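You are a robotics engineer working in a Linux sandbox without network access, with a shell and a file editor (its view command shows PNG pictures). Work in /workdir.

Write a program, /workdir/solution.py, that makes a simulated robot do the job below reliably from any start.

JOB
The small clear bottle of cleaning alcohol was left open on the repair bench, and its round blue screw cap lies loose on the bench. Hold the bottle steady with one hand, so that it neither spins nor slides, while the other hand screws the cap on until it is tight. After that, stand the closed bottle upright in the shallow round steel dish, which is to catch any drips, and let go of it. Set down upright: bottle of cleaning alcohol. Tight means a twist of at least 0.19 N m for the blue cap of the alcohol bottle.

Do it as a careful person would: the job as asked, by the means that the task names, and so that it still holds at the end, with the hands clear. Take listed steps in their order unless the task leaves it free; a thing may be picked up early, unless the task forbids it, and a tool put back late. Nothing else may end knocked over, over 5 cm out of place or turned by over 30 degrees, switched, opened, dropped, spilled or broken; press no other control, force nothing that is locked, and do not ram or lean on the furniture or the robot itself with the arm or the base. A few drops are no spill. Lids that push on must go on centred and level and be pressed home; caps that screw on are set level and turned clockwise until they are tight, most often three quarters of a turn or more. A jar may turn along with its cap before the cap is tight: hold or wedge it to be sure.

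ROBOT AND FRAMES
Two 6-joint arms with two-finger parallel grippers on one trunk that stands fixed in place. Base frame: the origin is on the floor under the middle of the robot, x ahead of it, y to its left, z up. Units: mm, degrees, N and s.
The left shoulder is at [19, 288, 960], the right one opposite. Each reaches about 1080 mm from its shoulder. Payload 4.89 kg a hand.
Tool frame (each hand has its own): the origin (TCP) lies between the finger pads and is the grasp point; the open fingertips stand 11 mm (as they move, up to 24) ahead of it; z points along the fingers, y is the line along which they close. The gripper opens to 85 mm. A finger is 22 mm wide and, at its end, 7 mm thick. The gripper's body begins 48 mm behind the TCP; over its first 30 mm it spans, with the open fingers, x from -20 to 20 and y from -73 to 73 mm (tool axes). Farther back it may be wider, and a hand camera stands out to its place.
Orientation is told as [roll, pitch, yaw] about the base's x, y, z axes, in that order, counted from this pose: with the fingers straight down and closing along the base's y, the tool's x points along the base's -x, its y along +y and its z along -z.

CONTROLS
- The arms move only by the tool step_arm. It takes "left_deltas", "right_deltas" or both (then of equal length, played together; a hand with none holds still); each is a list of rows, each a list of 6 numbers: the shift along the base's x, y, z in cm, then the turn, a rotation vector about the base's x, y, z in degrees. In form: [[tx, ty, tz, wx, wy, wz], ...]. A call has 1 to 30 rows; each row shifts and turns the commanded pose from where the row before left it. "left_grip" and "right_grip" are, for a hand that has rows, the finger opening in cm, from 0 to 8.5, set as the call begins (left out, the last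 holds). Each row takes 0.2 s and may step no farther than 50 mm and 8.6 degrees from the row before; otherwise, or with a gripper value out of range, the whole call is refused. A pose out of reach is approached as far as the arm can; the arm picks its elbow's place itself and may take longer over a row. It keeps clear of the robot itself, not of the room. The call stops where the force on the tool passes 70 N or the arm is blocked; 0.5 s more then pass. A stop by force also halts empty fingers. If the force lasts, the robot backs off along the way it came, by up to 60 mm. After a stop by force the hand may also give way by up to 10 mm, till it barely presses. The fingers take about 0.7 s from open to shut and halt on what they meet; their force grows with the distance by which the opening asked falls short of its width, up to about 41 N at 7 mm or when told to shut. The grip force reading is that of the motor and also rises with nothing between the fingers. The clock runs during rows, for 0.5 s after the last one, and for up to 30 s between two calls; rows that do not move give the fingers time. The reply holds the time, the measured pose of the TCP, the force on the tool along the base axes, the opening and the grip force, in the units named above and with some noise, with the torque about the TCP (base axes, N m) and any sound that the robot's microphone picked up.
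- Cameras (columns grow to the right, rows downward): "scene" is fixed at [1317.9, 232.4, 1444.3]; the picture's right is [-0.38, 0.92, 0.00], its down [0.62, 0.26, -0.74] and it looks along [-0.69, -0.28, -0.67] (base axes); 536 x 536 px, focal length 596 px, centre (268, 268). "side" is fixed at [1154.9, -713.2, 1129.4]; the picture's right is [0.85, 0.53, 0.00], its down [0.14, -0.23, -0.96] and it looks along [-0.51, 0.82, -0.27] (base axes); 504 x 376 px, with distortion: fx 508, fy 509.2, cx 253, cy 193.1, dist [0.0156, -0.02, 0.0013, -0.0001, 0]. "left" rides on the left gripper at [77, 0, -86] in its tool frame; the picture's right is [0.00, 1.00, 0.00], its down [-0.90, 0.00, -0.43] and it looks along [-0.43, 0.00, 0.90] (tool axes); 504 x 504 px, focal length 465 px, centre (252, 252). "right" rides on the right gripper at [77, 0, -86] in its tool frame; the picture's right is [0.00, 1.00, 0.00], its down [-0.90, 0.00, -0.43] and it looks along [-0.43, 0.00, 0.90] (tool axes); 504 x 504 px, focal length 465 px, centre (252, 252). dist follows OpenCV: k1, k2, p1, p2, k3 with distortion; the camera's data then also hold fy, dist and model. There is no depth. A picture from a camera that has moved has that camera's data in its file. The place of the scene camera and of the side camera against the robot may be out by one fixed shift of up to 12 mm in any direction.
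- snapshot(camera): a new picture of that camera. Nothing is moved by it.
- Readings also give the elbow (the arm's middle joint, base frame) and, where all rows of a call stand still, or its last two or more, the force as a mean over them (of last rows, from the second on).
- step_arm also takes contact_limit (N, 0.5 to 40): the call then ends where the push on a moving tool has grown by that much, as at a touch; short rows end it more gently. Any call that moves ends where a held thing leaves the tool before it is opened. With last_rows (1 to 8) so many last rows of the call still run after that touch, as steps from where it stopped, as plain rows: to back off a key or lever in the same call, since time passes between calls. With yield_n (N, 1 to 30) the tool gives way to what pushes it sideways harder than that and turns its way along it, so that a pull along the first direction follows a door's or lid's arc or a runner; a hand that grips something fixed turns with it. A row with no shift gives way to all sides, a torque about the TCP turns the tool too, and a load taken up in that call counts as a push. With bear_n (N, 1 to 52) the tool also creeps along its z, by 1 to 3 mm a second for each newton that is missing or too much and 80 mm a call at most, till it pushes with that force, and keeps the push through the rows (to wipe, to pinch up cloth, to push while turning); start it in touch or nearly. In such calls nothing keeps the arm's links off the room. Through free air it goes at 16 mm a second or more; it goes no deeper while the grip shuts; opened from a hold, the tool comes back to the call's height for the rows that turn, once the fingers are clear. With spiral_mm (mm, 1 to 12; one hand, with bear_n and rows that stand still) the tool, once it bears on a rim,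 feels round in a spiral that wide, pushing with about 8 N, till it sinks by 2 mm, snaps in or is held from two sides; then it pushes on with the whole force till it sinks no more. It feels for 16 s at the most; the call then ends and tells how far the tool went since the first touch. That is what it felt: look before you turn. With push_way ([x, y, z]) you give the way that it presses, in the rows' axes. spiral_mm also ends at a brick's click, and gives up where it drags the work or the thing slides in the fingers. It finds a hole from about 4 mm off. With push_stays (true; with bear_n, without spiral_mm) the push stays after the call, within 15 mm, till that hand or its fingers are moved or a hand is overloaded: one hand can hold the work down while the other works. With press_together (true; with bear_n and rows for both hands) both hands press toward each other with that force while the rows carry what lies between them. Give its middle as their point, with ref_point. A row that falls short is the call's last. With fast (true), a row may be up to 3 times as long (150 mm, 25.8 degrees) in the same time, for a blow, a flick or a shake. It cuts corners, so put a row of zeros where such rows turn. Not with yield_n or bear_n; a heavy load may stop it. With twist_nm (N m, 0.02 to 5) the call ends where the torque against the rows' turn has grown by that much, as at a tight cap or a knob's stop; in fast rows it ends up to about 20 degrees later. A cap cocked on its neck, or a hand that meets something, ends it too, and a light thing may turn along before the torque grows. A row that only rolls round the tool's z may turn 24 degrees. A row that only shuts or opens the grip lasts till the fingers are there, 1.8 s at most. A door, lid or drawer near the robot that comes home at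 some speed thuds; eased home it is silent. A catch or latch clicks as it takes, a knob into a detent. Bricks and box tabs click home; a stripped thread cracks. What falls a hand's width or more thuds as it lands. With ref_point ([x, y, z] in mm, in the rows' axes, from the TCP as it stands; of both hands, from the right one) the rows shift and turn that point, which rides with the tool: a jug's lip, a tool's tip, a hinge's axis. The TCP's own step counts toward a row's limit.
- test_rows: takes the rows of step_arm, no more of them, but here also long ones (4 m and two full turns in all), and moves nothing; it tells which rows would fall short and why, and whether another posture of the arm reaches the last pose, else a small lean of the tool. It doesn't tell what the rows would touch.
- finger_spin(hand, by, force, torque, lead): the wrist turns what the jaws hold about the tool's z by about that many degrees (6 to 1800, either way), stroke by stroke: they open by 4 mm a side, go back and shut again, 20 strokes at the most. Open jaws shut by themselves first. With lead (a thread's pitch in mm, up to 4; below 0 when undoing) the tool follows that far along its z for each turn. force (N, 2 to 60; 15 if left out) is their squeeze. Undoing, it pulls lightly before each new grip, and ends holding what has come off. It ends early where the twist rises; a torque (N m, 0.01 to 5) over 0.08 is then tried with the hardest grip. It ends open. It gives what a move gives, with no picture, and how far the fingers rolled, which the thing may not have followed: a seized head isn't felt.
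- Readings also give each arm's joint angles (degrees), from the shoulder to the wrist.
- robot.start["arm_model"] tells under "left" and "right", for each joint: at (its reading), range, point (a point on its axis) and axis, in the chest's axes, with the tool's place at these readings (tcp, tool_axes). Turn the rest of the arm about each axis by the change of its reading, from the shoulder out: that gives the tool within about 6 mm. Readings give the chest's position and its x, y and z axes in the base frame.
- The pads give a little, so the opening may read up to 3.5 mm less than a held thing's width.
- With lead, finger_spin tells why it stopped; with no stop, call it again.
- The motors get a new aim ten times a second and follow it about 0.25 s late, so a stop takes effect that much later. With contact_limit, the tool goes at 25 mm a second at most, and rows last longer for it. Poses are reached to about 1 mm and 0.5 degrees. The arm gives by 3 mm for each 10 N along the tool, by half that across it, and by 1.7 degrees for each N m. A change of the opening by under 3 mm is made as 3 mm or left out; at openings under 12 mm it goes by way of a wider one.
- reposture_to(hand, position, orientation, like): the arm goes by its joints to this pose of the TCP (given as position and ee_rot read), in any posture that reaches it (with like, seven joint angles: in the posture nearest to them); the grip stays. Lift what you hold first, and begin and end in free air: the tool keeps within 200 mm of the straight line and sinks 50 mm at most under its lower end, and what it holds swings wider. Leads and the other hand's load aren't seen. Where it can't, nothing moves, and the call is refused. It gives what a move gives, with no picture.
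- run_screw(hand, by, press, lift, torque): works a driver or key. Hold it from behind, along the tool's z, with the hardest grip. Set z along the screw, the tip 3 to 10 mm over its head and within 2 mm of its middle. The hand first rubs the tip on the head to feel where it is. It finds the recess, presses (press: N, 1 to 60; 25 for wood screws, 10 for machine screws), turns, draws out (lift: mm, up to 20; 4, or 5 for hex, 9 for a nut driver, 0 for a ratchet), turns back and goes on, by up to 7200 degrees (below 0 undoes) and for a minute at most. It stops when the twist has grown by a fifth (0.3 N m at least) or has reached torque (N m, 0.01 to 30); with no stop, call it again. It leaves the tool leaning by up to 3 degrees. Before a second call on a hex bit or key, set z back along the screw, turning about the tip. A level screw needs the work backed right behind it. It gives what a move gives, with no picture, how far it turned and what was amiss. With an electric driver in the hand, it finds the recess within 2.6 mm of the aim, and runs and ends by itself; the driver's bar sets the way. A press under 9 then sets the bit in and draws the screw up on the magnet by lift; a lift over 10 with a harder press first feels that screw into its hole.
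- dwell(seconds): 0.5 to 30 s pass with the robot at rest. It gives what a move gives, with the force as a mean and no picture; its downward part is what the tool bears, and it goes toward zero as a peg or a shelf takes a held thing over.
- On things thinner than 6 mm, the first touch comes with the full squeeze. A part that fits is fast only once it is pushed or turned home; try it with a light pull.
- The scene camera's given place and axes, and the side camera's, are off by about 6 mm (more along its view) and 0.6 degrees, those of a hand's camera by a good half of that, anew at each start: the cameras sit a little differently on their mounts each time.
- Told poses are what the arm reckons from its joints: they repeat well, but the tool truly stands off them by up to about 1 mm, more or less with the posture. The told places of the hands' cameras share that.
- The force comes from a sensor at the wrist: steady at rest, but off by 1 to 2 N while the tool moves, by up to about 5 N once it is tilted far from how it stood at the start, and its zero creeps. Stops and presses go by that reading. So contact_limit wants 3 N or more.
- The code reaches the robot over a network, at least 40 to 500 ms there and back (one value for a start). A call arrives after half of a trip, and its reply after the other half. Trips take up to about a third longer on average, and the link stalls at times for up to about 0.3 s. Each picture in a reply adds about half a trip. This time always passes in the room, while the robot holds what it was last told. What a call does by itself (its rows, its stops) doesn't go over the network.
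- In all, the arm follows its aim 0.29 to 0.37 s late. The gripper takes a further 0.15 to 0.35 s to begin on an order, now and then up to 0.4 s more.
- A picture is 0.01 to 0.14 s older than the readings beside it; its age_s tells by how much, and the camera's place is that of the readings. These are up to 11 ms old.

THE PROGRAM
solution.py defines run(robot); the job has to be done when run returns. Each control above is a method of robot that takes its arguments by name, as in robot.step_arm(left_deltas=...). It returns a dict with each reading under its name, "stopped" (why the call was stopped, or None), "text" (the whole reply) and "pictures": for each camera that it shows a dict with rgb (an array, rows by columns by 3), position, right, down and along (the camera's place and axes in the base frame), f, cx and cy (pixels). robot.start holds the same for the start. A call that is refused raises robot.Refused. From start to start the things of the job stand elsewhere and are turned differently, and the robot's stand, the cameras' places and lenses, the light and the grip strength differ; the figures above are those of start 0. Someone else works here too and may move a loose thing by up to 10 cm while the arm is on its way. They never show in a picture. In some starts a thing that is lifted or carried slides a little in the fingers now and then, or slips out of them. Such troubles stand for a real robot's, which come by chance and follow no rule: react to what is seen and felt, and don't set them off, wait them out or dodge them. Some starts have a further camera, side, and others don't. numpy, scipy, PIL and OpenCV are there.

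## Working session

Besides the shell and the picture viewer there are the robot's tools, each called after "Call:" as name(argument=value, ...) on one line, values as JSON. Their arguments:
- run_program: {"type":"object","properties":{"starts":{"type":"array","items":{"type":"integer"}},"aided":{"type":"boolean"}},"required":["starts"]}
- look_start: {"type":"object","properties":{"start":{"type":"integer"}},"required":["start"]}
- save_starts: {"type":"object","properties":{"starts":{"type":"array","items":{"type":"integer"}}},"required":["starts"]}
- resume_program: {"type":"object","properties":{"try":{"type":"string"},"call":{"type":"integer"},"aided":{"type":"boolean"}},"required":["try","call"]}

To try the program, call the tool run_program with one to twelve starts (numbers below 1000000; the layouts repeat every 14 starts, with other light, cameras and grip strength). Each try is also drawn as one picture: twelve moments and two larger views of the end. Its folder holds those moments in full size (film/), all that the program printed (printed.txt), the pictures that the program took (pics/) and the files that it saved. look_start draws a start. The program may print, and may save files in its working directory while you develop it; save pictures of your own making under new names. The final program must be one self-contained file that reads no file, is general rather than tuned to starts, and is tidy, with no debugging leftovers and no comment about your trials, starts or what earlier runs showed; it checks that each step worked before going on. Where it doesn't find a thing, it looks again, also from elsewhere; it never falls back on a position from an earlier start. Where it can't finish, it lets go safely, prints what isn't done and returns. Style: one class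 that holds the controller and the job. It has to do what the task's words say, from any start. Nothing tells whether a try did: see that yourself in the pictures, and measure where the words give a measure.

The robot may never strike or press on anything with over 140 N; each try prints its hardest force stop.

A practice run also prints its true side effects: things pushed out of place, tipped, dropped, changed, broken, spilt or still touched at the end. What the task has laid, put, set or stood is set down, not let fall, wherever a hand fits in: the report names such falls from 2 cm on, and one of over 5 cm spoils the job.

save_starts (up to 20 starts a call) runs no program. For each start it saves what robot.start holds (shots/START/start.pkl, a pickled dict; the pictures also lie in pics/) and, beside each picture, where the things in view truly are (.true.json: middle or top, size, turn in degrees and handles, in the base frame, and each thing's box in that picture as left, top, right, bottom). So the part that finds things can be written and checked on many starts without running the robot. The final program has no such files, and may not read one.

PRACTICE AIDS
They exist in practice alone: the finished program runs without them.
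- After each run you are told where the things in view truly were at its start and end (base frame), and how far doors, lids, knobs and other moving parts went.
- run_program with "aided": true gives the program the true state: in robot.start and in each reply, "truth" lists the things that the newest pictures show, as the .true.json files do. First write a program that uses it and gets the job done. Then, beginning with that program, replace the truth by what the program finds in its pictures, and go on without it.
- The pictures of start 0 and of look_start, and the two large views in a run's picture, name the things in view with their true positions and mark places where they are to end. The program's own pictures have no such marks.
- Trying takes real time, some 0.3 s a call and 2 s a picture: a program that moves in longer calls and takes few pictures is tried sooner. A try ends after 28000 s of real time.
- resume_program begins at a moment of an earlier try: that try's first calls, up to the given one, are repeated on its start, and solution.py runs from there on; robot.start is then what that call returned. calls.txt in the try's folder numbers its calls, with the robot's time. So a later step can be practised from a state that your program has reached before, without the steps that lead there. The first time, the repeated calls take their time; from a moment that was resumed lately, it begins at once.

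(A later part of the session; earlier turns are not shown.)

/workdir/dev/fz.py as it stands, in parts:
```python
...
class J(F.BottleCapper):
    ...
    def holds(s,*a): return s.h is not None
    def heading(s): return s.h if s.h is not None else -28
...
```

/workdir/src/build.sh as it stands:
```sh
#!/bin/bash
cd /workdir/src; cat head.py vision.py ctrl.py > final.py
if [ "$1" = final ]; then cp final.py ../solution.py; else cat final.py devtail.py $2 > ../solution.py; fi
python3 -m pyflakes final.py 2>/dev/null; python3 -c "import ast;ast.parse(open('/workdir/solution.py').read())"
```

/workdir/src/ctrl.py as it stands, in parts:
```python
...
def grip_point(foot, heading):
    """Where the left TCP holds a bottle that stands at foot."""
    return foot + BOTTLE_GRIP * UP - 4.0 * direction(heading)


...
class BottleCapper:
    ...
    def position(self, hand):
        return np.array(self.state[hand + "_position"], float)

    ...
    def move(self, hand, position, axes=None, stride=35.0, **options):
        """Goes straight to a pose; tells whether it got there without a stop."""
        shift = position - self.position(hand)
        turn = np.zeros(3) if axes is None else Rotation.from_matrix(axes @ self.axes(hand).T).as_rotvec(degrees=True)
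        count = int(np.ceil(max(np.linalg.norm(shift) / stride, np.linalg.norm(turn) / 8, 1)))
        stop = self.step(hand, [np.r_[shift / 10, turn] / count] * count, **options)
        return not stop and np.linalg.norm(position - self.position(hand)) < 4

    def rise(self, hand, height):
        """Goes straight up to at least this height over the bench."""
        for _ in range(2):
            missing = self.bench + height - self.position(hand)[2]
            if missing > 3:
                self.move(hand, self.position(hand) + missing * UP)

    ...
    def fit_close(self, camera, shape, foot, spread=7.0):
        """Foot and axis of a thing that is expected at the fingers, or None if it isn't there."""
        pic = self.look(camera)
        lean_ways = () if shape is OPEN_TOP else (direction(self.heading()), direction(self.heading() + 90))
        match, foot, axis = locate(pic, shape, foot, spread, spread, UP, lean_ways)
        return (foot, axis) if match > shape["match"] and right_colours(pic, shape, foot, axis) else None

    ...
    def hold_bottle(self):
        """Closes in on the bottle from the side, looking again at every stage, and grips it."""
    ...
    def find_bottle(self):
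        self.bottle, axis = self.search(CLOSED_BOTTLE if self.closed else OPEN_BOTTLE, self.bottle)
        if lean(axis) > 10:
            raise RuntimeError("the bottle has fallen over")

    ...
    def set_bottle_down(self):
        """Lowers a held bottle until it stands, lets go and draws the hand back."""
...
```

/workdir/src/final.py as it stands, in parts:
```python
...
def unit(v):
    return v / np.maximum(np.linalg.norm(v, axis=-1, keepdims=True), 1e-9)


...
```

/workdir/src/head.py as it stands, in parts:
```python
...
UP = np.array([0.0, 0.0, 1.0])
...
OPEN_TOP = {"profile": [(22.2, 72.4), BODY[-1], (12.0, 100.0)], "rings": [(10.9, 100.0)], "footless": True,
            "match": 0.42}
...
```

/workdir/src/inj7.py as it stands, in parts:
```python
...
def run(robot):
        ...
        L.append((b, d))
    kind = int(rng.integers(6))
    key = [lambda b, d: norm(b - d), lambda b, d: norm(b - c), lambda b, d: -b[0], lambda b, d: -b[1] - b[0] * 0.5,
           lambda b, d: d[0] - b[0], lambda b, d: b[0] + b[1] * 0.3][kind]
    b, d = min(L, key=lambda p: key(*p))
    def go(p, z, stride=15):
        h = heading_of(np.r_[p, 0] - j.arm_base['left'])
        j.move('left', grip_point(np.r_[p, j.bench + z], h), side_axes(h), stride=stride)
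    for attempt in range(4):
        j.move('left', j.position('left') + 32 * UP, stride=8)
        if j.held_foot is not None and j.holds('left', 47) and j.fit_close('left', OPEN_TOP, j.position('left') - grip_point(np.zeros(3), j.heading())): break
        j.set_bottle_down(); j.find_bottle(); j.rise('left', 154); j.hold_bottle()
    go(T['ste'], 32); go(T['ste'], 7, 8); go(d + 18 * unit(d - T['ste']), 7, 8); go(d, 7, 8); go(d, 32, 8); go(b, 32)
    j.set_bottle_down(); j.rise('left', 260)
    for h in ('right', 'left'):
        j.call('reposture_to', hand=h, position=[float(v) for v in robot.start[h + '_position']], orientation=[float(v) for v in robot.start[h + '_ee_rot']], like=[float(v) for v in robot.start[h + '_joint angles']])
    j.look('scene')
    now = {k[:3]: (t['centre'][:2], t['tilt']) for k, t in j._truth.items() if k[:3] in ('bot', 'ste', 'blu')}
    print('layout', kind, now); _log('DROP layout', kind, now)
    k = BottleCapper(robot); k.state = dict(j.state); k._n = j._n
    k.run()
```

Call:
run_program(starts=[3,12,13,14,15,16,17,18,19,20,21,22], aided=true)

```text
start 3: the program ran to its end; ended at 111 s after 59 calls; force stops 2, the hardest at 75 N; side effects: alcohol bottle tipped; spilled 45 ml or g; something was spilt; picture: runs/021_start3/film.png
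truly, at the start (base frame, mm): bottle of cleaning alcohol middle [737.0, 147.0, 810.0], turned -65.0 degrees; steel screw dish middle [940.0, 76.0, 772.0], turned -22.0 degrees; blue cap of the alcohol bottle middle [670.0, -42.0, 766.0], turned -90.0 degrees; white cotton wipe middle [644.0, -193.0, 760.0], its own corners [[608.0, -154.0, 760.0], [609.0, -225.0, 760.0], [679.0, -232.0, 760.0], [678.0, -161.0, 760.0]], 100% lying open; white diffuser plate middle [935.0, 393.0, 761.0], turned 0.0 degrees; brown power board middle [810.0, -142.0, 773.0], turned -82.0 degrees
truly, at the end (base frame, mm): bottle of cleaning alcohol middle [778.0, 136.0, 784.0], turned -21.0 degrees; steel screw dish middle [943.0, 75.0, 772.0], turned -22.0 degrees; white cotton wipe middle [644.0, -193.0, 760.0], its own corners [[608.0, -154.0, 760.0], [609.0, -225.0, 760.0], [679.0, -232.0, 760.0], [678.0, -161.0, 760.0]], 100% lying open; blue cap of the alcohol bottle middle [670.0, -42.0, 766.0], turned -90.0 degrees; brown power board middle [810.0, -142.0, 773.0], turned -82.0 degrees
truly, parts that move: top drawer of the chest slides from 0 (shut) to 380 (open) mm: 0 at the start, 0 to 0 on the way, 0 at the end; small drawer marked CAPS 400V slides from 0 (shut) to 110 (open) mm: 0 at the start, 0 to 0 on the way, 0 at the end; small drawer marked SCREWS slides from 0 (shut) to 110 (open) mm: 0 at the start, 0 to 0 on the way, 0 at the end; small drawer marked SPACERS slides from 0 (shut) to 110 (open) mm: 0 at the start, 0 to 0 on the way, 0 at the end; small drawer marked CLIPS slides from 0 (shut) to 110 (open) mm: 0 at the start, 0 to 0 on the way, 0 at the end; small drawer marked DUDS slides from 0 (shut) to 110 (open) mm: 0 at the start, 0 to 0 on the way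, 0 at the end; small drawer marked CAPS 35V slides from 0 (shut) to 110 (open) mm: 0 at the start, 0 to 0 on the way, 0 at the end; small drawer marked FUSES slides from 0 (shut) to 110 (open) mm: 0 at the start, 0 to 0 on the way, 0 at the end
layout 1 {'bot': ([778.0, 136.0], 90), 'ste': ([943.0, 75.0], 0), 'blu': ([670.0, -42.0], 0)}
Not done: the bottle is neither closed nor in the dish (the bottle is nowhere to be seen on the bench).

start 12: the program ran to its end; ended at 204 s after 129 calls; force stops 0; side effects: screw dish was pushed out of place; picture: runs/021_start12/film.png
truly, at the start (base frame, mm): bottle of cleaning alcohol middle [789.0, -8.0, 810.0], turned -48.0 degrees; steel screw dish middle [950.0, -48.0, 772.0], turned 73.0 degrees; white cotton wipe middle [694.0, -243.0, 760.0], its own corners [[658.0, -204.0, 760.0], [659.0, -275.0, 760.0], [729.0, -282.0, 760.0], [728.0, -211.0, 760.0]], 100% lying open; blue cap of the alcohol bottle middle [765.0, -130.0, 766.0], turned -90.0 degrees; brown power board middle [905.0, -230.0, 773.0], turned -82.0 degrees
truly, at the end (base frame, mm): bottle of cleaning alcohol middle [997.0, 30.0, 814.0], turned -27.0 degrees; steel screw dish middle [993.0, 31.0, 772.0], turned 76.0 degrees; blue cap of the alcohol bottle middle [997.0, 30.0, 860.0], turned 119.0 degrees; white diffuser plate middle [1030.0, 305.0, 761.0], turned 0.0 degrees; brown power board middle [905.0, -230.0, 773.0], turned -82.0 degrees; glass rinsing cup middle [1075.0, -230.0, 785.0], turned -90.0 degrees; white cotton wipe middle [694.0, -243.0, 760.0], its own corners [[658.0, -204.0, 760.0], [659.0, -275.0, 760.0], [729.0, -282.0, 760.0], [728.0, -211.0, 760.0]], 100% lying open; small drawer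 marked FUSES middle [1238.0, -78.0, 911.0], slid to 0.0 (shut 0.0, open 110.0); small drawer marked LENSES middle [1238.0, -190.0, 911.0], slid to 0.0 (shut 0.0, open 110.0); small drawer marked CAPS 400V middle [1238.0, -78.0, 855.0], slid to 0.0 (shut 0.0, open 110.0); small drawer marked SCREWS middle [1238.0, -78.0, 799.0], slid to 0.0 (shut 0.0, open 110.0); small drawer marked SPACERS middle [1238.0, -190.0, 855.0], slid to 0.0 (shut 0.0, open 110.0); small parts cabinet middle [1245.0, -190.0, 884.0], turned -90.0 degrees; small drawer marked CLIPS middle [1238.0, -190.0, 799.0], slid to 0.0 (shut 0.0, open 110.0)
truly, parts that move: small drawer marked CAPS 400V slides from 0 (shut) to 110 (open) mm: 0 at the start, 0 to 0 on the way, 0 at the end; small drawer marked SCREWS slides from 0 (shut) to 110 (open) mm: 0 at the start, 0 to 0 on the way, 0 at the end; small drawer marked SPACERS slides from 0 (shut) to 110 (open) mm: 0 at the start, 0 to 0 on the way, 0 at the end; small drawer marked CLIPS slides from 0 (shut) to 110 (open) mm: 0 at the start, 0 to 0 on the way, 0 at the end; small drawer marked DUDS slides from 0 (shut) to 110 (open) mm: 0 at the start, 0 to 0 on the way, 0 at the end; small drawer marked CAPS 35V slides from 0 (shut) to 110 (open) mm: 0 at the start, 0 to 0 on the way, 0 at the end; small drawer marked FUSES slides from 0 (shut) to 110 (open) mm: 0 at the start, 0 to 0 on the way, 0 at the end; small drawer marked LENSES slides from 0 (shut) to 110 (open) mm: 0 at the start, 0 to 0 on the way, 0 at the end
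layout 2 {'bot': ([900.0, -41.0], 0), 'ste': ([993.0, 31.0], 0), 'blu': ([765.0, -130.0], 0)}
Done: the cap is tight and the bottle stands in the dish.

start 13: the program ran to its end; ended at 180 s after 115 calls; force stops 0; side effects: screw dish was pushed out of place; picture: runs/021_start13/film.png
truly, at the start (base frame, mm): bottle of cleaning alcohol middle [675.0, 24.0, 810.0], turned 25.0 degrees; steel screw dish middle [869.0, 48.0, 772.0], turned 68.0 degrees; white cotton wipe middle [644.0, -193.0, 760.0], its own corners [[608.0, -154.0, 760.0], [609.0, -225.0, 760.0], [679.0, -232.0, 760.0], [678.0, -161.0, 760.0]], 100% lying open; white diffuser plate middle [911.0, 355.0, 761.0], turned 0.0 degrees; brown power board middle [786.0, -180.0, 773.0], turned -82.0 degrees; blue cap of the alcohol bottle middle [646.0, -80.0, 766.0], turned -90.0 degrees
truly, at the end (base frame, mm): bottle of cleaning alcohol middle [992.0, 7.0, 814.0], turned 33.0 degrees; steel screw dish middle [989.0, 2.0, 772.0], turned 64.0 degrees; blue cap of the alcohol bottle middle [992.0, 7.0, 860.0], turned 3.0 degrees; glass rinsing cup middle [956.0, -180.0, 785.0], turned -90.0 degrees; brown power board middle [786.0, -180.0, 773.0], turned -82.0 degrees; white diffuser plate middle [911.0, 355.0, 761.0], turned 0.0 degrees; brown capacitor middle [1172.0, -28.0, 853.0], turned 0.0 degrees; small drawer marked CAPS 400V middle [1188.0, -28.0, 855.0], slid to 0.0 (shut 0.0, open 110.0); small drawer marked LENSES middle [1188.0, -140.0, 911.0], slid to 0.0 (shut 0.0, open 110.0); small drawer marked SCREWS middle [1188.0, -28.0, 799.0], slid to 0.0 (shut 0.0, open 110.0); small drawer marked FUSES middle [1188.0, -28.0, 911.0], slid to 0.0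 (shut 0.0, open 110.0); white cotton wipe middle [644.0, -193.0, 760.0], its own corners [[608.0, -154.0, 760.0], [609.0, -225.0, 760.0], [679.0, -232.0, 760.0], [678.0, -161.0, 760.0]], 100% lying open; small drawer marked SPACERS middle [1188.0, -140.0, 855.0], slid to 0.0 (shut 0.0, open 110.0); small drawer marked DUDS middle [1188.0, -252.0, 855.0], slid to 0.0 (shut 0.0, open 110.0); small parts cabinet middle [1195.0, -140.0, 884.0], turned -90.0 degrees; small drawer marked CLIPS middle [1188.0, -140.0, 799.0], slid to 0.0 (shut 0.0, open 110.0)
truly, parts that move: small drawer marked CAPS 400V slides from 0 (shut) to 110 (open) mm: 0 at the start, 0 to 0 on the way, 0 at the end; small drawer marked SCREWS slides from 0 (shut) to 110 (open) mm: 0 at the start, 0 to 0 on the way, 0 at the end; small drawer marked SPACERS slides from 0 (shut) to 110 (open) mm: 0 at the start, 0 to 0 on the way, 0 at the end; small drawer marked CLIPS slides from 0 (shut) to 110 (open) mm: 0 at the start, 0 to 0 on the way, 0 at the end; small drawer marked DUDS slides from 0 (shut) to 110 (open) mm: 0 at the start, 0 to 0 on the way, 0 at the end; small drawer marked CAPS 35V slides from 0 (shut) to 110 (open) mm: 0 at the start, 0 to 0 on the way, 0 at the end; small drawer marked LENSES slides from 0 (shut) to 110 (open) mm: 0 at the start, 0 to 0 on the way, 0 at the end; small drawer marked FUSES slides from 0 (shut) to 110 (open) mm: 0 at the start, 0 to 0 on the way, 0 at the end
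layout 2 {'bot': ([824.0, -6.0], 0), 'ste': ([989.0, 2.0], 0), 'blu': ([646.0, -80.0], 0)}
Done: the cap is tight and the bottle stands in the dish.

start 14: the program ran to its end; ended at 212 s after 129 calls; force stops 0; side effects: none; picture: runs/021_start14/film.png
truly, at the start (base frame, mm): bottle of cleaning alcohol middle [828.0, -79.0, 810.0], turned 68.0 degrees; steel screw dish middle [992.0, 13.0, 772.0], turned 59.0 degrees; white cotton wipe middle [644.0, -243.0, 760.0], its own corners [[608.0, -204.0, 760.0], [609.0, -275.0, 760.0], [679.0, -282.0, 760.0], [678.0, -211.0, 760.0]], 100% lying open; blue cap of the alcohol bottle middle [760.0, -130.0, 766.0], turned -90.0 degrees; brown power board middle [900.0, -230.0, 773.0], turned -82.0 degrees
truly, at the end (base frame, mm): bottle of cleaning alcohol middle [998.0, 9.0, 814.0], turned 102.0 degrees; steel screw dish middle [995.0, 8.0, 772.0], turned 60.0 degrees; blue cap of the alcohol bottle middle [999.0, 9.0, 860.0], turned 5.0 degrees; brown power board middle [900.0, -230.0, 773.0], turned -82.0 degrees; white diffuser plate middle [1025.0, 305.0, 761.0], turned 0.0 degrees; small drawer marked FEET middle [1188.0, -190.0, 967.0], slid to 0.0 (shut 0.0, open 110.0); small drawer marked RESISTORS middle [1188.0, -78.0, 967.0], slid to 0.0 (shut 0.0, open 110.0); glass rinsing cup middle [1070.0, -230.0, 785.0], turned -90.0 degrees; small drawer marked LENSES middle [1188.0, -190.0, 911.0], slid to 0.0 (shut 0.0, open 110.0); brown capacitor middle [1172.0, -78.0, 853.0], turned 0.0 degrees; small drawer marked FUSES middle [1188.0, -78.0, 911.0], slid to 0.0 (shut 0.0, open 110.0); small drawer marked CAPS 400V middle [1188.0, -78.0, 855.0], slid to 0.0 (shut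 0.0, open 110.0); small drawer marked SCREWS middle [1188.0, -78.0, 799.0], slid to 0.0 (shut 0.0, open 110.0); small drawer marked SALVAGE middle [1188.0, -302.0, 967.0], slid to 0.0 (shut 0.0, open 110.0); small drawer marked SPACERS middle [1188.0, -190.0, 855.0], slid to 0.0 (shut 0.0, open 110.0); small drawer marked CELLS middle [1188.0, -302.0, 911.0], slid to 0.0 (shut 0.0, open 110.0)
truly, parts that move: small drawer marked SCREWS slides from 0 (shut) to 110 (open) mm: 0 at the start, 0 to 0 on the way, 0 at the end; small drawer marked CAPS 400V slides from 0 (shut) to 110 (open) mm: 0 at the start, 0 to 0 on the way, 0 at the end; small drawer marked FUSES slides from 0 (shut) to 110 (open) mm: 0 at the start, 0 to 0 on the way, 0 at the end; small drawer marked RESISTORS slides from 0 (shut) to 110 (open) mm: 0 at the start, 0 to 0 on the way, 0 at the end; small drawer marked CLIPS slides from 0 (shut) to 110 (open) mm: 0 at the start, 0 to 0 on the way, 0 at the end; small drawer marked SPACERS slides from 0 (shut) to 110 (open) mm: 0 at the start, 0 to 0 on the way, 0 at the end; small drawer marked LENSES slides from 0 (shut) to 110 (open) mm: 0 at the start, 0 to 0 on the way, 0 at the end; small drawer marked FEET slides from 0 (shut) to 110 (open) mm: 0 at the start, 0 to 0 on the way, 0 at the end
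layout 3 {'bot': ([839.0, 69.0], 0), 'ste': ([995.0, 8.0], 0), 'blu': ([760.0, -130.0], 0)}
Done: the cap is tight and the bottle stands in the dish.

start 15: the program ran to its end; ended at 173 s after 111 calls; force stops 0; side effects: screw dish was pushed out of place; picture: runs/021_start15/film.png
truly, at the start (base frame, mm): bottle of cleaning alcohol middle [723.0, -55.0, 810.0], turned 10.0 degrees; steel screw dish middle [957.0, -70.0, 772.0], turned 68.0 degrees; white cotton wipe middle [644.0, -243.0, 760.0], its own corners [[608.0, -204.0, 760.0], [609.0, -275.0, 760.0], [680.0, -282.0, 760.0], [678.0, -211.0, 760.0]], 100% lying open; blue cap of the alcohol bottle middle [670.0, -162.0, 766.0], turned -90.0 degrees; white diffuser plate middle [935.0, 273.0, 761.0], turned 0.0 degrees; brown power board middle [810.0, -262.0, 773.0], turned -82.0 degrees
truly, at the end (base frame, mm): bottle of cleaning alcohol middle [924.0, -5.0, 814.0], turned 20.0 degrees; steel screw dish middle [921.0, -5.0, 772.0], turned 68.0 degrees; blue cap of the alcohol bottle middle [924.0, -5.0, 860.0], turned 9.0 degrees; white diffuser plate middle [935.0, 273.0, 761.0], turned 0.0 degrees; brown power board middle [810.0, -262.0, 773.0], turned -82.0 degrees; glass rinsing cup middle [980.0, -262.0, 785.0], turned -90.0 degrees; white cotton wipe middle [644.0, -243.0, 760.0], its own corners [[608.0, -204.0, 760.0], [609.0, -275.0, 760.0], [680.0, -282.0, 760.0], [678.0, -211.0, 760.0]], 100% lying open; brown capacitor middle [1164.0, -50.0, 853.0], turned 0.0 degrees; small drawer marked CAPS 400V middle [1188.0, -78.0, 855.0], slid to 0.0 (shut 0.0, open 110.0); small drawer marked FUSES middle [1188.0, -78.0, 911.0], slid to 0.0 (shut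 0.0, open 110.0); small drawer marked SCREWS middle [1188.0, -78.0, 799.0], slid to 0.0 (shut 0.0, open 110.0); small drawer marked SPACERS middle [1188.0, -190.0, 855.0], slid to 0.0 (shut 0.0, open 110.0); small parts cabinet middle [1195.0, -190.0, 884.0], turned -90.0 degrees; small drawer marked DUDS middle [1188.0, -302.0, 855.0], slid to 0.0 (shut 0.0, open 110.0); small drawer marked CLIPS middle [1188.0, -190.0, 799.0], slid to 0.0 (shut 0.0, open 110.0)
truly, parts that move: small drawer marked CAPS 400V slides from 0 (shut) to 110 (open) mm: 0 at the start, 0 to 0 on the way, 0 at the end; small drawer marked SCREWS slides from 0 (shut) to 110 (open) mm: 0 at the start, 0 to 0 on the way, 0 at the end; small drawer marked SPACERS slides from 0 (shut) to 110 (open) mm: 0 at the start, 0 to 0 on the way, 0 at the end; small drawer marked CLIPS slides from 0 (shut) to 110 (open) mm: 0 at the start, 0 to 0 on the way, 0 at the end; small drawer marked DUDS slides from 0 (shut) to 110 (open) mm: 0 at the start, 0 to 0 on the way, 0 at the end; small drawer marked CAPS 35V slides from 0 (shut) to 110 (open) mm: 0 at the start, 0 to 0 on the way, 0 at the end; small drawer marked FUSES slides from 0 (shut) to 110 (open) mm: 0 at the start, 0 to 0 on the way, 0 at the end
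layout 3 {'bot': ([822.0, 19.0], 0), 'ste': ([921.0, -5.0], 0), 'blu': ([670.0, -162.0], 0)}
Done: the cap is tight and the bottle stands in the dish.

start 16: the program ran to its end; ended at 170 s after 112 calls; force stops 0; side effects: screw dish was pushed out of place; picture: runs/021_start16/film.png
truly, at the start (base frame, mm): bottle of cleaning alcohol middle [920.0, -41.0, 810.0], turned 40.0 degrees; steel screw dish middle [1020.0, 83.0, 772.0], turned -23.0 degrees; white cotton wipe middle [644.0, -193.0, 760.0], its own corners [[608.0, -154.0, 760.0], [609.0, -225.0, 760.0], [679.0, -232.0, 760.0], [678.0, -161.0, 760.0]], 100% lying open; blue cap of the alcohol bottle middle [756.0, -80.0, 766.0], turned -90.0 degrees
truly, at the end (base frame, mm): bottle of cleaning alcohol middle [912.0, 48.0, 814.0], turned 79.0 degrees; steel screw dish middle [908.0, 45.0, 772.0], turned -25.0 degrees; blue cap of the alcohol bottle middle [912.0, 48.0, 860.0], turned 14.0 degrees; brown power board middle [896.0, -180.0, 773.0], turned -82.0 degrees; white cotton wipe middle [644.0, -193.0, 760.0], its own corners [[608.0, -154.0, 760.0], [609.0, -225.0, 760.0], [679.0, -232.0, 760.0], [678.0, -161.0, 760.0]], 100% lying open; white diffuser plate middle [1021.0, 355.0, 761.0], turned 0.0 degrees; glass rinsing cup middle [1066.0, -180.0, 785.0], turned -90.0 degrees; small drawer marked FEET middle [1188.0, -140.0, 967.0], slid to 0.0 (shut 0.0, open 110.0); small drawer marked RESISTORS middle [1188.0, -28.0, 967.0], slid to 0.0 (shut 0.0, open 110.0); small drawer marked LENSES middle [1188.0, -140.0, 911.0], slid to 0.0 (shut 0.0, open 110.0); small drawer marked CAPS 400V middle [1188.0, -28.0, 855.0], slid to 0.0 (shut 0.0, open 110.0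); small drawer marked FUSES middle [1188.0, -28.0, 911.0], slid to 0.0 (shut 0.0, open 110.0); small drawer marked SCREWS middle [1188.0, -28.0, 799.0], slid to 0.0 (shut 0.0, open 110.0); small drawer marked SPACERS middle [1188.0, -140.0, 855.0], slid to 0.0 (shut 0.0, open 110.0); small parts cabinet middle [1195.0, -140.0, 884.0], turned -90.0 degrees
truly, parts that move: small drawer marked FUSES slides from 0 (shut) to 110 (open) mm: 0 at the start, 0 to 0 on the way, 0 at the end; small drawer marked RESISTORS slides from 0 (shut) to 110 (open) mm: 0 at the start, 0 to 0 on the way, 0 at the end; small drawer marked CAPS 400V slides from 0 (shut) to 110 (open) mm: 0 at the start, 0 to 0 on the way, 0 at the end; small drawer marked SCREWS slides from 0 (shut) to 110 (open) mm: 0 at the start, 0 to 0 on the way, 0 at the end; small drawer marked LENSES slides from 0 (shut) to 110 (open) mm: 0 at the start, 0 to 0 on the way, 0 at the end; small drawer marked FEET slides from 0 (shut) to 110 (open) mm: 0 at the start, 0 to 0 on the way, 0 at the end; small drawer marked SPACERS slides from 0 (shut) to 110 (open) mm: 0 at the start, 0 to 0 on the way, 0 at the end; small drawer marked CLIPS slides from 0 (shut) to 110 (open) mm: 0 at the start, 0 to 0 on the way, 0 at the end
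layout 5 {'bot': ([714.0, 52.0], 0), 'ste': ([908.0, 45.0], 0), 'blu': ([756.0, -80.0], 0)}
Done: the cap is tight and the bottle stands in the dish.

start 17: the program ran to its end; ended at 183 s after 130 calls; force stops 0; side effects: screw dish was pushed out of place; picture: runs/021_start17/film.png
truly, at the start (base frame, mm): bottle of cleaning alcohol middle [737.0, 147.0, 810.0], turned -65.0 degrees; steel screw dish middle [940.0, 76.0, 772.0], turned -22.0 degrees; white cotton wipe middle [644.0, -193.0, 760.0], its own corners [[608.0, -154.0, 760.0], [609.0, -225.0, 760.0], [679.0, -232.0, 760.0], [678.0, -161.0, 760.0]], 100% lying open; blue cap of the alcohol bottle middle [670.0, -42.0, 766.0], turned -90.0 degrees; brown power board middle [810.0, -142.0, 773.0], turned -82.0 degrees
truly, at the end (base frame, mm): bottle of cleaning alcohol middle [889.0, 7.0, 814.0], turned -70.0 degrees; steel screw dish middle [889.0, 9.0, 772.0], turned -26.0 degrees; blue cap of the alcohol bottle middle [889.0, 7.0, 860.0], turned -2.0 degrees; brown power board middle [810.0, -142.0, 773.0], turned -82.0 degrees; glass rinsing cup middle [980.0, -142.0, 785.0], turned -90.0 degrees; white cotton wipe middle [644.0, -193.0, 760.0], its own corners [[608.0, -154.0, 760.0], [609.0, -225.0, 760.0], [679.0, -232.0, 760.0], [678.0, -161.0, 760.0]], 100% lying open; white diffuser plate middle [935.0, 393.0, 761.0], turned 0.0 degrees; brown capacitor middle [1164.0, 0.0, 853.0], turned 0.0 degrees; small drawer marked CAPS 400V middle [1188.0, -28.0, 855.0], slid to 0.0 (shut 0.0, open 110.0); small drawer marked SCREWS middle [1188.0, -28.0, 799.0], slid to 0.0 (shut 0.0, open 110.0); small drawer marked FUSES middle [1188.0, -28.0, 911.0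], slid to 0.0 (shut 0.0, open 110.0)
truly, parts that move: top drawer of the chest slides from 0 (shut) to 380 (open) mm: 0 at the start, 0 to 0 on the way, 0 at the end; small drawer marked CAPS 400V slides from 0 (shut) to 110 (open) mm: 0 at the start, 0 to 0 on the way, 0 at the end; small drawer marked SCREWS slides from 0 (shut) to 110 (open) mm: 0 at the start, 0 to 0 on the way, 0 at the end; small drawer marked SPACERS slides from 0 (shut) to 110 (open) mm: 0 at the start, 0 to 0 on the way, 0 at the end; small drawer marked CLIPS slides from 0 (shut) to 110 (open) mm: 0 at the start, 0 to 0 on the way, 0 at the end; small drawer marked DUDS slides from 0 (shut) to 110 (open) mm: 0 at the start, 0 to 0 on the way, 0 at the end; small drawer marked CAPS 35V slides from 0 (shut) to 110 (open) mm: 0 at the start, 0 to 0 on the way, 0 at the end; small drawer marked FUSES slides from 0 (shut) to 110 (open) mm: 0 at the start, 0 to 0 on the way, 0 at the end
layout 3 {'bot': ([805.0, 138.0], 0), 'ste': ([889.0, 9.0], 0), 'blu': ([670.0, -42.0], 0)}
Done: the cap is tight and the bottle stands in the dish.

start 18: the program ran to its end; ended at 182 s after 134 calls; force stops 0; side effects: screw dish was pushed out of place; picture: runs/021_start18/film.png
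truly, at the start (base frame, mm): bottle of cleaning alcohol middle [676.0, 75.0, 810.0], turned 59.0 degrees; steel screw dish middle [974.0, 104.0, 772.0], turned 68.0 degrees; brown power board middle [728.0, -130.0, 773.0], turned -82.0 degrees; white cotton wipe middle [594.0, -143.0, 760.0], its own corners [[558.0, -104.0, 760.0], [559.0, -175.0, 760.0], [629.0, -182.0, 760.0], [628.0, -111.0, 760.0]], 100% lying open; white diffuser plate middle [853.0, 405.0, 761.0], turned 0.0 degrees; blue cap of the alcohol bottle middle [588.0, -30.0, 766.0], turned -90.0 degrees; glass rinsing cup middle [898.0, -130.0, 785.0], turned -90.0 degrees
truly, at the end (base frame, mm): bottle of cleaning alcohol middle [765.0, 23.0, 814.0], turned 82.0 degrees; steel screw dish middle [762.0, 21.0, 772.0], turned 61.0 degrees; blue cap of the alcohol bottle middle [765.0, 23.0, 860.0], turned 79.0 degrees; brown power board middle [728.0, -130.0, 773.0], turned -82.0 degrees; white cotton wipe middle [594.0, -143.0, 760.0], its own corners [[558.0, -104.0, 760.0], [559.0, -175.0, 760.0], [629.0, -182.0, 760.0], [628.0, -111.0, 760.0]], 100% lying open; glass rinsing cup middle [898.0, -130.0, 785.0], turned -90.0 degrees; white diffuser plate middle [853.0, 405.0, 761.0], turned 0.0 degrees
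truly, parts that move: small drawer marked CAPS 400V slides from 0 (shut) to 110 (open) mm: 0 at the start, 0 to 0 on the way, 0 at the end; small drawer marked SCREWS slides from 0 (shut) to 110 (open) mm: 0 at the start, 0 to 0 on the way, 0 at the end; small drawer marked FUSES slides from 0 (shut) to 110 (open) mm: 0 at the start, 0 to 0 on the way, 0 at the end; small drawer marked RESISTORS slides from 0 (shut) to 110 (open) mm: 0 at the start, 0 to 0 on the way, 0 at the end; small drawer marked SPACERS slides from 0 (shut) to 110 (open) mm: 0 at the start, 0 to 0 on the way, 0 at the end; small drawer marked CLIPS slides from 0 (shut) to 110 (open) mm: 0 at the start, 0 to 0 on the way, 0 at the end; small drawer marked LENSES slides from 0 (shut) to 110 (open) mm: 0 at the start, 0 to 0 on the way, 0 at the end; small drawer marked FEET slides from 0 (shut) to 110 (open) mm: 0 at the start, 0 to 0 on the way, 0 at the end
layout 1 {'bot': ([641.0, 3.0], 0), 'ste': ([762.0, 21.0], 0), 'blu': ([588.0, -30.0], 0)}
Done: the cap is tight and the bottle stands in the dish.

start 19: the program ran to its end; ended at 166 s after 113 calls; force stops 0; side effects: none; picture: runs/021_start19/film.png
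truly, at the start (base frame, mm): bottle of cleaning alcohol middle [688.0, 134.0, 810.0], turned -85.0 degrees; steel screw dish middle [875.0, 107.0, 772.0], turned 17.0 degrees; white cotton wipe middle [644.0, -143.0, 760.0], its own corners [[608.0, -104.0, 760.0], [609.0, -175.0, 760.0], [679.0, -182.0, 760.0], [678.0, -111.0, 760.0]], 100% lying open; brown power board middle [810.0, -98.0, 773.0], turned -82.0 degrees; blue cap of the alcohol bottle middle [670.0, 2.0, 766.0], turned -90.0 degrees; glass rinsing cup middle [980.0, -98.0, 785.0], turned -90.0 degrees
truly, at the end (base frame, mm): bottle of cleaning alcohol middle [876.0, 124.0, 814.0], turned -69.0 degrees; steel screw dish middle [874.0, 125.0, 772.0], turned 18.0 degrees; blue cap of the alcohol bottle middle [876.0, 124.0, 860.0], turned 55.0 degrees; brown power board middle [810.0, -98.0, 773.0], turned -82.0 degrees; white cotton wipe middle [644.0, -143.0, 760.0], its own corners [[608.0, -104.0, 760.0], [609.0, -175.0, 760.0], [679.0, -182.0, 760.0], [678.0, -111.0, 760.0]], 100% lying open; white diffuser plate middle [935.0, 437.0, 761.0], turned 0.0 degrees; glass rinsing cup middle [980.0, -98.0, 785.0], turned -90.0 degrees; small drawer marked RESISTORS middle [1188.0, 22.0, 967.0], slid to 0.0 (shut 0.0, open 110.0); small drawer marked FEET middle [1188.0, -90.0, 967.0], slid to 0.0 (shut 0.0, open 110.0); small drawer marked FUSES middle [1188.0, 22.0, 911.0], slid to 0.0 (shut 0.0, open 110.0); small drawer marked LENSES middle [1188.0, -90.0, 911.0], slid to 0.0 (shut 0.0, open 110.0)
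truly, parts that move: small drawer marked CAPS 400V slides from 0 (shut) to 110 (open) mm: 0 at the start, 0 to 0 on the way, 0 at the end; small drawer marked SCREWS slides from 0 (shut) to 110 (open) mm: 0 at the start, 0 to 0 on the way, 0 at the end; small drawer marked FUSES slides from 0 (shut) to 110 (open) mm: 0 at the start, 0 to 0 on the way, 0 at the end; small drawer marked RESISTORS slides from 0 (shut) to 110 (open) mm: 0 at the start, 0 to 0 on the way, 0 at the end; small drawer marked SPACERS slides from 0 (shut) to 110 (open) mm: 0 at the start, 0 to 0 on the way, 0 at the end; small drawer marked CLIPS slides from 0 (shut) to 110 (open) mm: 0 at the start, 0 to 0 on the way, 0 at the end; small drawer marked LENSES slides from 0 (shut) to 110 (open) mm: 0 at the start, 0 to 0 on the way, 0 at the end; small drawer marked FEET slides from 0 (shut) to 110 (open) mm: 0 at the start, 0 to 0 on the way, 0 at the end
layout 5 {'bot': ([693.0, 73.0], 0), 'ste': ([874.0, 125.0], 0), 'blu': ([670.0, 2.0], 0)}
Done: the cap is tight and the bottle stands in the dish.

start 20: the program ran to its end; ended at 221 s after 129 calls; force stops 0; side effects: screw dish was pushed out of place; picture: runs/021_start20/film.png
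truly, at the start (base frame, mm): bottle of cleaning alcohol middle [716.0, 16.0, 810.0], turned -157.0 degrees; steel screw dish middle [930.0, 19.0, 772.0], turned 72.0 degrees; white cotton wipe middle [644.0, -193.0, 760.0], its own corners [[608.0, -154.0, 760.0], [609.0, -225.0, 760.0], [679.0, -232.0, 760.0], [678.0, -161.0, 760.0]], 100% lying open; blue cap of the alcohol bottle middle [638.0, -80.0, 766.0], turned -90.0 degrees; brown power board middle [778.0, -180.0, 773.0], turned -82.0 degrees
truly, at the end (base frame, mm): bottle of cleaning alcohol middle [933.0, -34.0, 814.0], turned -153.0 degrees; steel screw dish middle [929.0, -35.0, 772.0], turned 72.0 degrees; blue cap of the alcohol bottle middle [933.0, -34.0, 860.0], turned 0.0 degrees; brown power board middle [778.0, -180.0, 773.0], turned -82.0 degrees; glass rinsing cup middle [948.0, -180.0, 785.0], turned -90.0 degrees; white cotton wipe middle [644.0, -193.0, 760.0], its own corners [[608.0, -154.0, 760.0], [609.0, -225.0, 760.0], [679.0, -232.0, 760.0], [678.0, -161.0, 760.0]], 100% lying open; white diffuser plate middle [903.0, 355.0, 761.0], turned 0.0 degrees; brown capacitor middle [1172.0, -28.0, 853.0], turned 0.0 degrees; small drawer marked CAPS 400V middle [1188.0, -28.0, 855.0], slid to 0.0 (shut 0.0, open 110.0); small drawer marked FEET middle [1188.0, -140.0, 967.0], slid to 0.0 (shut 0.0, open 110.0); small drawer marked SALVAGE middle [1188.0, -252.0, 967.0], slid to 0.0 (shut 0.0, open 110.0); small drawer marked SCREWS middle [1188.0, -28.0, 799.0], slid to 0.0 (shut 0.0, open 110.0); small drawer marked FUSES middle [1188.0, -28.0, 911.0], slid to 0.0 (shut 0.0, open 110.0); small drawer marked LENSES middle [1188.0, -140.0, 911.0], slid to 0.0 (shut 0.0, open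 110.0); small drawer marked CELLS middle [1188.0, -252.0, 911.0], slid to 0.0 (shut 0.0, open 110.0); small drawer marked SPACERS middle [1188.0, -140.0, 855.0], slid to 0.0 (shut 0.0, open 110.0)
truly, parts that move: small drawer marked CAPS 400V slides from 0 (shut) to 110 (open) mm: 0 at the start, 0 to 0 on the way, 0 at the end; small drawer marked SCREWS slides from 0 (shut) to 110 (open) mm: 0 at the start, 0 to 0 on the way, 0 at the end; small drawer marked SPACERS slides from 0 (shut) to 110 (open) mm: 0 at the start, 0 to 0 on the way, 0 at the end; small drawer marked CLIPS slides from 0 (shut) to 110 (open) mm: 0 at the start, 0 to 0 on the way, 0 at the end; small drawer marked LENSES slides from 0 (shut) to 110 (open) mm: 0 at the start, 0 to 0 on the way, 0 at the end; small drawer marked FEET slides from 0 (shut) to 110 (open) mm: 0 at the start, 0 to 0 on the way, 0 at the end; small drawer marked DUDS slides from 0 (shut) to 110 (open) mm: 0 at the start, 0 to 0 on the way, 0 at the end; small drawer marked CAPS 35V slides from 0 (shut) to 110 (open) mm: 0 at the start, 0 to 0 on the way, 0 at the end
layout 3 {'bot': ([789.0, 112.0], 0), 'ste': ([929.0, -35.0], 0), 'blu': ([638.0, -80.0], 0)}
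Done: the cap is tight and the bottle stands in the dish.

start 21: the program ran to its end; ended at 207 s after 139 calls; force stops 0; side effects: none; picture: runs/021_start21/film.png
truly, at the start (base frame, mm): bottle of cleaning alcohol middle [740.0, 139.0, 810.0], turned 120.0 degrees; steel screw dish middle [979.0, 94.0, 772.0], turned 69.0 degrees; white cotton wipe middle [644.0, -143.0, 760.0], its own corners [[608.0, -104.0, 760.0], [609.0, -175.0, 760.0], [679.0, -182.0, 760.0], [678.0, -111.0, 760.0]], 100% lying open; brown power board middle [810.0, -61.0, 773.0], turned -82.0 degrees; blue cap of the alcohol bottle middle [670.0, 39.0, 766.0], turned -90.0 degrees; glass rinsing cup middle [980.0, -61.0, 785.0], turned -90.0 degrees
truly, at the end (base frame, mm): bottle of cleaning alcohol middle [974.0, 119.0, 814.0], turned 136.0 degrees; steel screw dish middle [974.0, 117.0, 772.0], turned 69.0 degrees; blue cap of the alcohol bottle middle [974.0, 119.0, 860.0], turned 108.0 degrees; brown power board middle [810.0, -61.0, 773.0], turned -82.0 degrees; glass rinsing cup middle [980.0, -61.0, 785.0], turned -90.0 degrees; white diffuser plate middle [935.0, 474.0, 761.0], turned 0.0 degrees; brown capacitor middle [1164.0, 50.0, 853.0], turned 0.0 degrees; small drawer marked FEET middle [1188.0, -90.0, 967.0], slid to 0.0 (shut 0.0, open 110.0); small drawer marked RESISTORS middle [1188.0, 22.0, 967.0], slid to 0.0 (shut 0.0, open 110.0); brown capacitor middle [1172.0, 22.0, 853.0], turned 0.0 degrees; small drawer marked LENSES middle [1188.0, -90.0, 911.0], slid to 0.0 (shut 0.0, open 110.0); small drawer marked FUSES middle [1188.0, 22.0, 911.0], slid to 0.0 (shut 0.0, open 110.0); small drawer marked CAPS 400V middle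 [1188.0, 22.0, 855.0], slid to 0.0 (shut 0.0, open 110.0); white cotton wipe middle [644.0, -143.0, 760.0], its own corners [[608.0, -104.0, 760.0], [609.0, -175.0, 760.0], [679.0, -182.0, 760.0], [678.0, -111.0, 760.0]], 100% lying open; small drawer marked SCREWS middle [1188.0, 22.0, 799.0], slid to 0.0 (shut 0.0, open 110.0); small drawer marked SPACERS middle [1188.0, -90.0, 855.0], slid to 0.0 (shut 0.0, open 110.0)
truly, parts that move: small drawer marked CAPS 400V slides from 0 (shut) to 110 (open) mm: 0 at the start, 0 to 0 on the way, 0 at the end; small drawer marked SCREWS slides from 0 (shut) to 110 (open) mm: 0 at the start, 0 to 0 on the way, 0 at the end; small drawer marked FUSES slides from 0 (shut) to 110 (open) mm: 0 at the start, 0 to 0 on the way, 0 at the end; small drawer marked RESISTORS slides from 0 (shut) to 110 (open) mm: 0 at the start, 0 to 0 on the way, 0 at the end; small drawer marked SPACERS slides from 0 (shut) to 110 (open) mm: 0 at the start, 0 to 0 on the way, 0 at the end; small drawer marked CLIPS slides from 0 (shut) to 110 (open) mm: 0 at the start, 0 to 0 on the way, 0 at the end; small drawer marked FEET slides from 0 (shut) to 110 (open) mm: 0 at the start, 0 to 0 on the way, 0 at the end; small drawer marked DUDS slides from 0 (shut) to 110 (open) mm: 0 at the start, 0 to 0 on the way, 0 at the end
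layout 2 {'bot': ([850.0, 99.0], 0), 'ste': ([974.0, 117.0], 0), 'blu': ([670.0, 39.0], 0)}
Done: the cap is tight and the bottle stands in the dish.

start 22: the program ran to its end; ended at 209 s after 143 calls; force stops 0; side effects: screw dish was pushed out of place; picture: runs/021_start22/film.png
truly, at the start (base frame, mm): bottle of cleaning alcohol middle [718.0, 94.0, 810.0], turned -72.0 degrees; steel screw dish middle [836.0, 53.0, 772.0], turned 79.0 degrees; white cotton wipe middle [644.0, -243.0, 760.0], its own corners [[608.0, -204.0, 760.0], [609.0, -275.0, 760.0], [679.0, -282.0, 760.0], [678.0, -211.0, 760.0]], 100% lying open; blue cap of the alcohol bottle middle [670.0, -75.0, 766.0], turned -90.0 degrees; brown power board middle [810.0, -175.0, 773.0], turned -82.0 degrees; white diffuser plate middle [935.0, 360.0, 761.0], turned 0.0 degrees
truly, at the end (base frame, mm): bottle of cleaning alcohol middle [887.0, -27.0, 814.0], turned -79.0 degrees; steel screw dish middle [889.0, -28.0, 772.0], turned 75.0 degrees; blue cap of the alcohol bottle middle [887.0, -27.0, 860.0], turned -4.0 degrees; brown power board middle [810.0, -175.0, 773.0], turned -82.0 degrees; glass rinsing cup middle [980.0, -175.0, 785.0], turned -90.0 degrees; white cotton wipe middle [644.0, -243.0, 760.0], its own corners [[608.0, -204.0, 760.0], [609.0, -275.0, 760.0], [679.0, -282.0, 760.0], [678.0, -211.0, 760.0]], 100% lying open; white diffuser plate middle [935.0, 360.0, 761.0], turned 0.0 degrees; brown capacitor middle [1164.0, -50.0, 853.0], turned 0.0 degrees; small drawer marked CAPS 400V middle [1188.0, -78.0, 855.0], slid to 0.0 (shut 0.0, open 110.0); small drawer marked SCREWS middle [1188.0, -78.0, 799.0], slid to 0.0 (shut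 0.0, open 110.0); small drawer marked FUSES middle [1188.0, -78.0, 911.0], slid to 0.0 (shut 0.0, open 110.0)
truly, parts that move: top drawer of the chest slides from 0 (shut) to 380 (open) mm: 0 at the start, 0 to 0 on the way, 0 at the end; small drawer marked CAPS 400V slides from 0 (shut) to 110 (open) mm: 0 at the start, 0 to 0 on the way, 0 at the end; small drawer marked SCREWS slides from 0 (shut) to 110 (open) mm: 0 at the start, 0 to 0 on the way, 0 at the end; small drawer marked SPACERS slides from 0 (shut) to 110 (open) mm: 0 at the start, 0 to 0 on the way, 0 at the end; small drawer marked CLIPS slides from 0 (shut) to 110 (open) mm: 0 at the start, 0 to 0 on the way, 0 at the end; small drawer marked CAPS 35V slides from 0 (shut) to 110 (open) mm: 0 at the start, 0 to 0 on the way, 0 at the end; small drawer marked DUDS slides from 0 (shut) to 110 (open) mm: 0 at the start, 0 to 0 on the way, 0 at the end; small drawer marked FUSES slides from 0 (shut) to 110 (open) mm: 0 at the start, 0 to 0 on the way, 0 at the end
layout 2 {'bot': ([825.0, 120.0], 0), 'ste': ([889.0, -28.0], 0), 'blu': ([670.0, -75.0], 0)}
Done: the cap is tight and the bottle stands in the dish.
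```

```bash
cd /workdir/runs/021_start3; grep -n "" log.txt | sed -n 38,130p | cut -c1-220
```

```text
38:   . fit_close(left, top, [737.1 146.  759. ]) = ([737.  146.1 759. ], [0. 0. 1.])  #16  0.74
39:  < grip_bottle(-22.1) = True
40: < hold_bottle() = None
41:   17 t=28.4 l [732.3, 147.8, 844.8] [0.9, 78.8, 159.2] w 47.6 37.1 F [-1.5, -0.2, 2.1] Tz 0.13 
42:   truth bot[737, 147, 842]/0 ste[940, 76, 772]/0 blu[670, -42, 766]/0
43: . fit_close(left, top, [736.  146.3 790.8]) = ([736.7 146.  790.7], [0. 0. 1.])  #18  0.70
44:   19 t=32.5 l [858.5, 104.4, 857.4] [-2.0, 79.3, 156.4] w 25.4 35.2 F [-1.7, -0.9, 21.6] Tz 0.16 stopped in row 10 (left hand): the held thing left the tool; the commanded pose is now the measured 
45:   20 t=36.2 l [931.4, 80.1, 833.1] [0.8, 74.4, 159.5] w 27.3 32.4 F [-18.8, 4.3, 38.7] Tz 0.21 
46:   21 t=38.2 l [926.5, 90.1, 840.7] [7.6, 78.3, 167.8] w 25.0 35.0 F [-3.6, -0.6, 8.0] Tz 0.19 stopped in row 6 (left hand): the force on the tool passed its limit at 75 N (the readings are from 
47:   22 t=40.4 l [912.7, 102.4, 843.6] [3.2, 79.6, 163.4] w 24.6 36.1 F [18.0, -13.3, 46.9] Tz 0.65 
48:   23 t=42.1 l [901.6, 108.9, 843.0] [-0.9, 79.0, 158.7] w 24.6 36.3 F [17.3, -12.8, 45.5] Tz 0.61 
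49:   24 t=44.8 l [802.3, 63.3, 849.0] [-14.7, 79.4, 138.5] w 0.0 30.2 F [-1.9, -0.8, 3.1] Tz 0.22 stopped in row 9 (left hand): the force on the tool passed its limit at 70 N (the readings are from 
50: > set_bottle_down t=44.8
51:    25 t=47.3 l [802.9, 64.0, 849.2] [-14.3, 79.8, 138.8] w 85.0 0.0 F [-0.9, -0.2, 3.5] Tz 0.1 
52:    26 t=49.6 l [749.0, 90.4, 854.6] [-14.3, 79.9, 138.8] w 85.0 0.1 F [-1.6, -0.6, 3.8] Tz 0.22 
53:    27 t=51.3 l [691.0, 119.6, 879.0] [-14.2, 79.8, 138.9] w 85.0 0.2 F [-1.4, -0.1, 3.6] Tz 0.1 
54: < set_bottle_down() = None
55:   28 t=53.5 l [691.2, 119.7, 1019.4] [-14.2, 79.8, 138.9] w 85.0 0.1 F [-1.7, -0.5, 3.1] Tz 0.17 
56:   29 t=55.2 r [548.7, -114.2, 1061.4] [0.0, 0.2, 0.0] w 85.0 0.0 F [-0.4, -0.1, -0.6] Tz 0.0 
57:   30 t=59.7 l [643.9, 284.1, 1006.9] [-0.2, 0.1, 0.1] w 85.0 0.0 F [-0.1, 0.7, 0.4] Tz 0.02 
58:   truth bot[778, 136, 784]/90 ste[943, 75, 772]/0 blu[670, -42, 766]/0
59: DROP layout 1 {'bot': ([778.0, 136.0], 90), 'ste': ([943.0, 75.0], 0), 'blu': ([670.0, -42.0], 0)}
60: > survey t=59.7
61:    32 t=64.5 l [539.5, 220.1, 1019.6] [-0.7, 70.1, 151.3] w 85.0 0.0 F [-0.7, -1.0, 3.5] Tz 0.18 
62:  > search t=64.5
63:     truth bot[778, 136, 784]/90 ste[943, 75, 772]/0 blu[670, -42, 766]/0
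64:   . sight(right, cap, None) = ([672.4 -41.4 755.4], [0. 0. 1.])  #33  0.89
65:  < search(cap) = ([672.4 -41.4 755.4], [0. 0. 1.])
66:    34 t=67.6 r [495.3, -123.8, 1040.0] [0.3, -15.2, 24.9] w 85.0 0.1 F [0.0, 0.2, -0.4] Tz -0.01 
67:  > search t=67.6
68:     truth bot[778, 136, 784]/90 ste[943, 75, 772]/0 blu[670, -42, 766]/0
69:   . sight(right, cap, None) = ([673.3 -40.6 768.4], [-0. -0. -1.])  #35  0.89
70:  < search(cap) = ([673.3 -40.6 768.4], [-0. -0. -1.])
71:  > search t=67.6
72:     truth bot[778, 136, 784]/90 ste[943, 75, 772]/0 blu[670, -42, 766]/0
73:   . sight(left, bottle, None) = None  #36  0.42 0.30 0.27
74:     truth bot[778, 136, 784]/90 ste[943, 75, 772]/0 blu[670, -42, 766]/0
75:   . sight(right, bottle, None) = None  #37  0.31 0.21 0.31
76:     truth bot[778, 136, 784]/90 ste[943, 75, 772]/0 blu[670, -42, 766]/0
77:   . sight(scene, bottle) = None  #38  0.36 0.33 0.27
78:     truth bot[778, 136, 784]/90 ste[943, 75, 772]/0 blu[670, -42, 766]/0
79:   . sight(side, bottle) = None  #39  0.32 0.32 0.24
80:     40 t=75.1 r [520.2, -231.6, 1040.0] [-0.2, -14.7, 35.0] w 85.0 0.0 F [-0.2, 0.5, -0.2] Tz -0.02 
81:     truth bot[778, 136, 784]/90 ste[943, 75, 772]/0 blu[670, -42, 766]/0
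82:   . sight(right, bottle) = None  #41  0.29 0.22 0.22
83:     42 t=78.9 r [740.2, -231.9, 1039.6] [0.1, -15.1, 35.0] w 85.0 0.0 F [-0.6, 0.3, -0.2] Tz -0.03 
84:     truth bot[778, 136, 784]/90 ste[943, 75, 772]/0 blu[670, -42, 766]/0
85:   . sight(right, bottle) = None  #43  0.26 0.24 0.31
86:     44 t=82.9 r [790.6, 8.3, 1040.8] [0.0, -15.0, 35.0] w 85.0 0.1 F [-0.7, 0.4, -0.4] Tz -0.04 
87:     truth bot[778, 136, 784]/90 ste[943, 75, 772]/0 blu[670, -42, 766]/0
88:   . sight(right, bottle) = None  #45  0.34 0.24 0.18
89:     46 t=86.9 r [539.9, 7.7, 1040.2] [0.0, -15.1, 35.0] w 85.0 0.0 F [0.5, 0.6, -0.3] Tz -0.01 
90:     truth bot[778, 136, 784]/90 ste[943, 75, 772]/0 blu[670, -42, 766]/0
91:   . sight(right, bottle) = None  #47  0.24 0.19 0.15
92:     48 t=90.6 r [391.0, -110.9, 1040.0] [0.0, -15.2, 35.0] w 85.0 0.0 F [0.0, 0.9, -0.2] Tz -0.03 
93:     truth bot[778, 136, 784]/90 ste[943, 75, 772]/0 blu[670, -42, 766]/0
94:   . sight(right, bottle) = None  #49  0.17 0.20 0.18
95:     50 t=95.0 r [646.2, -312.4, 1040.3] [0.2, -15.0, 79.9] w 85.0 0.2 F [-0.1, 0.3, -0.5] Tz -0.01 
96:     truth bot[778, 136, 784]/90 ste[943, 75, 772]/0 blu[670, -42, 766]/0
97:   . sight(right, bottle) = None  #51  0.25 0.18 0.19
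98:     52 t=98.8 r [865.4, -311.2, 1039.4] [-0.3, -14.8, 80.0] w 85.0 0.2 F [-0.6, 0.1, -0.3] Tz -0.03 
99:     truth bot[778, 136, 784]/90 ste[943, 75, 772]/0 blu[670, -42, 766]/0
100:   . sight(right, bottle) = None  #53  0.22 0.26 0.24
101:     54 t=102.5 r [878.8, -87.4, 1040.3] [0.1, -15.2, 80.4] w 85.0 0.1 F [0.1, 0.0, -0.6] Tz 0.0 
102:     truth bot[778, 136, 784]/90 ste[943, 75, 772]/0 blu[670, -42, 766]/0
103:   . sight(right, bottle) = None  #55  0.23 0.20 0.26
104:     56 t=106.4 r [665.9, -71.9, 1040.8] [-0.1, -15.0, 79.8] w 85.0 0.1 F [-0.1, 0.4, -0.5] Tz -0.01 
105:     truth bot[778, 136, 784]/90 ste[943, 75, 772]/0 blu[670, -42, 766]/0
106:   . sight(right, bottle) = None  #57  0.36 0.38 0.31
107:     58 t=110.0 r [515.7, -192.3, 1040.0] [-0.1, -15.0, 79.8] w 85.0 0.0 F [0.0, 0.5, -0.3] Tz 0.0 
108:     truth bot[778, 136, 784]/90 ste[943, 75, 772]/0 blu[670, -42, 766]/0
109:   . sight(right, bottle) = None  #59  0.26 0.23 0.24
110: > let_go t=110.0
111: < let_go() = None
```

```bash
cd /workdir/src; python3 - <<'E'
s=open('inj7.py').read()
a=s.index("    for attempt in range(4):"); b=s.index("    j.set_bottle_down(); j.rise('left', 260)")
s=s[:a]+'''    steps = [(None, 32, 8), (T['ste'], 32, 15), (T['ste'], 7, 8), (d + 18 * unit(d - T['ste']), 7, 8), (d, 7, 8), (d, 32, 8), (b, 32, 15)]
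    i = 0
    for attempt in range(30):
        if i == len(steps): break
        p, z, st = steps[i]
        if p is None: j.move('left', j.position('left') + 32 * UP, stride=8)
        else: go(p, z, st)
        if j.holds('left', 47) and j.fit_close('left', OPEN_TOP, j.position('left') - grip_point(np.zeros(3), j.heading())):
            i += 1; continue
        j.set_bottle_down(); j.find_bottle(); j.rise('left', 154); j.hold_bottle()
        if z > 10: j.move('left', j.position('left') + 30 * UP, stride=8)
        if p is None: i += 1
'''+s[b:]
open('inj7.py','w').write(s)
E
./build.sh dev inj7.py
```

```text
(no output)
```

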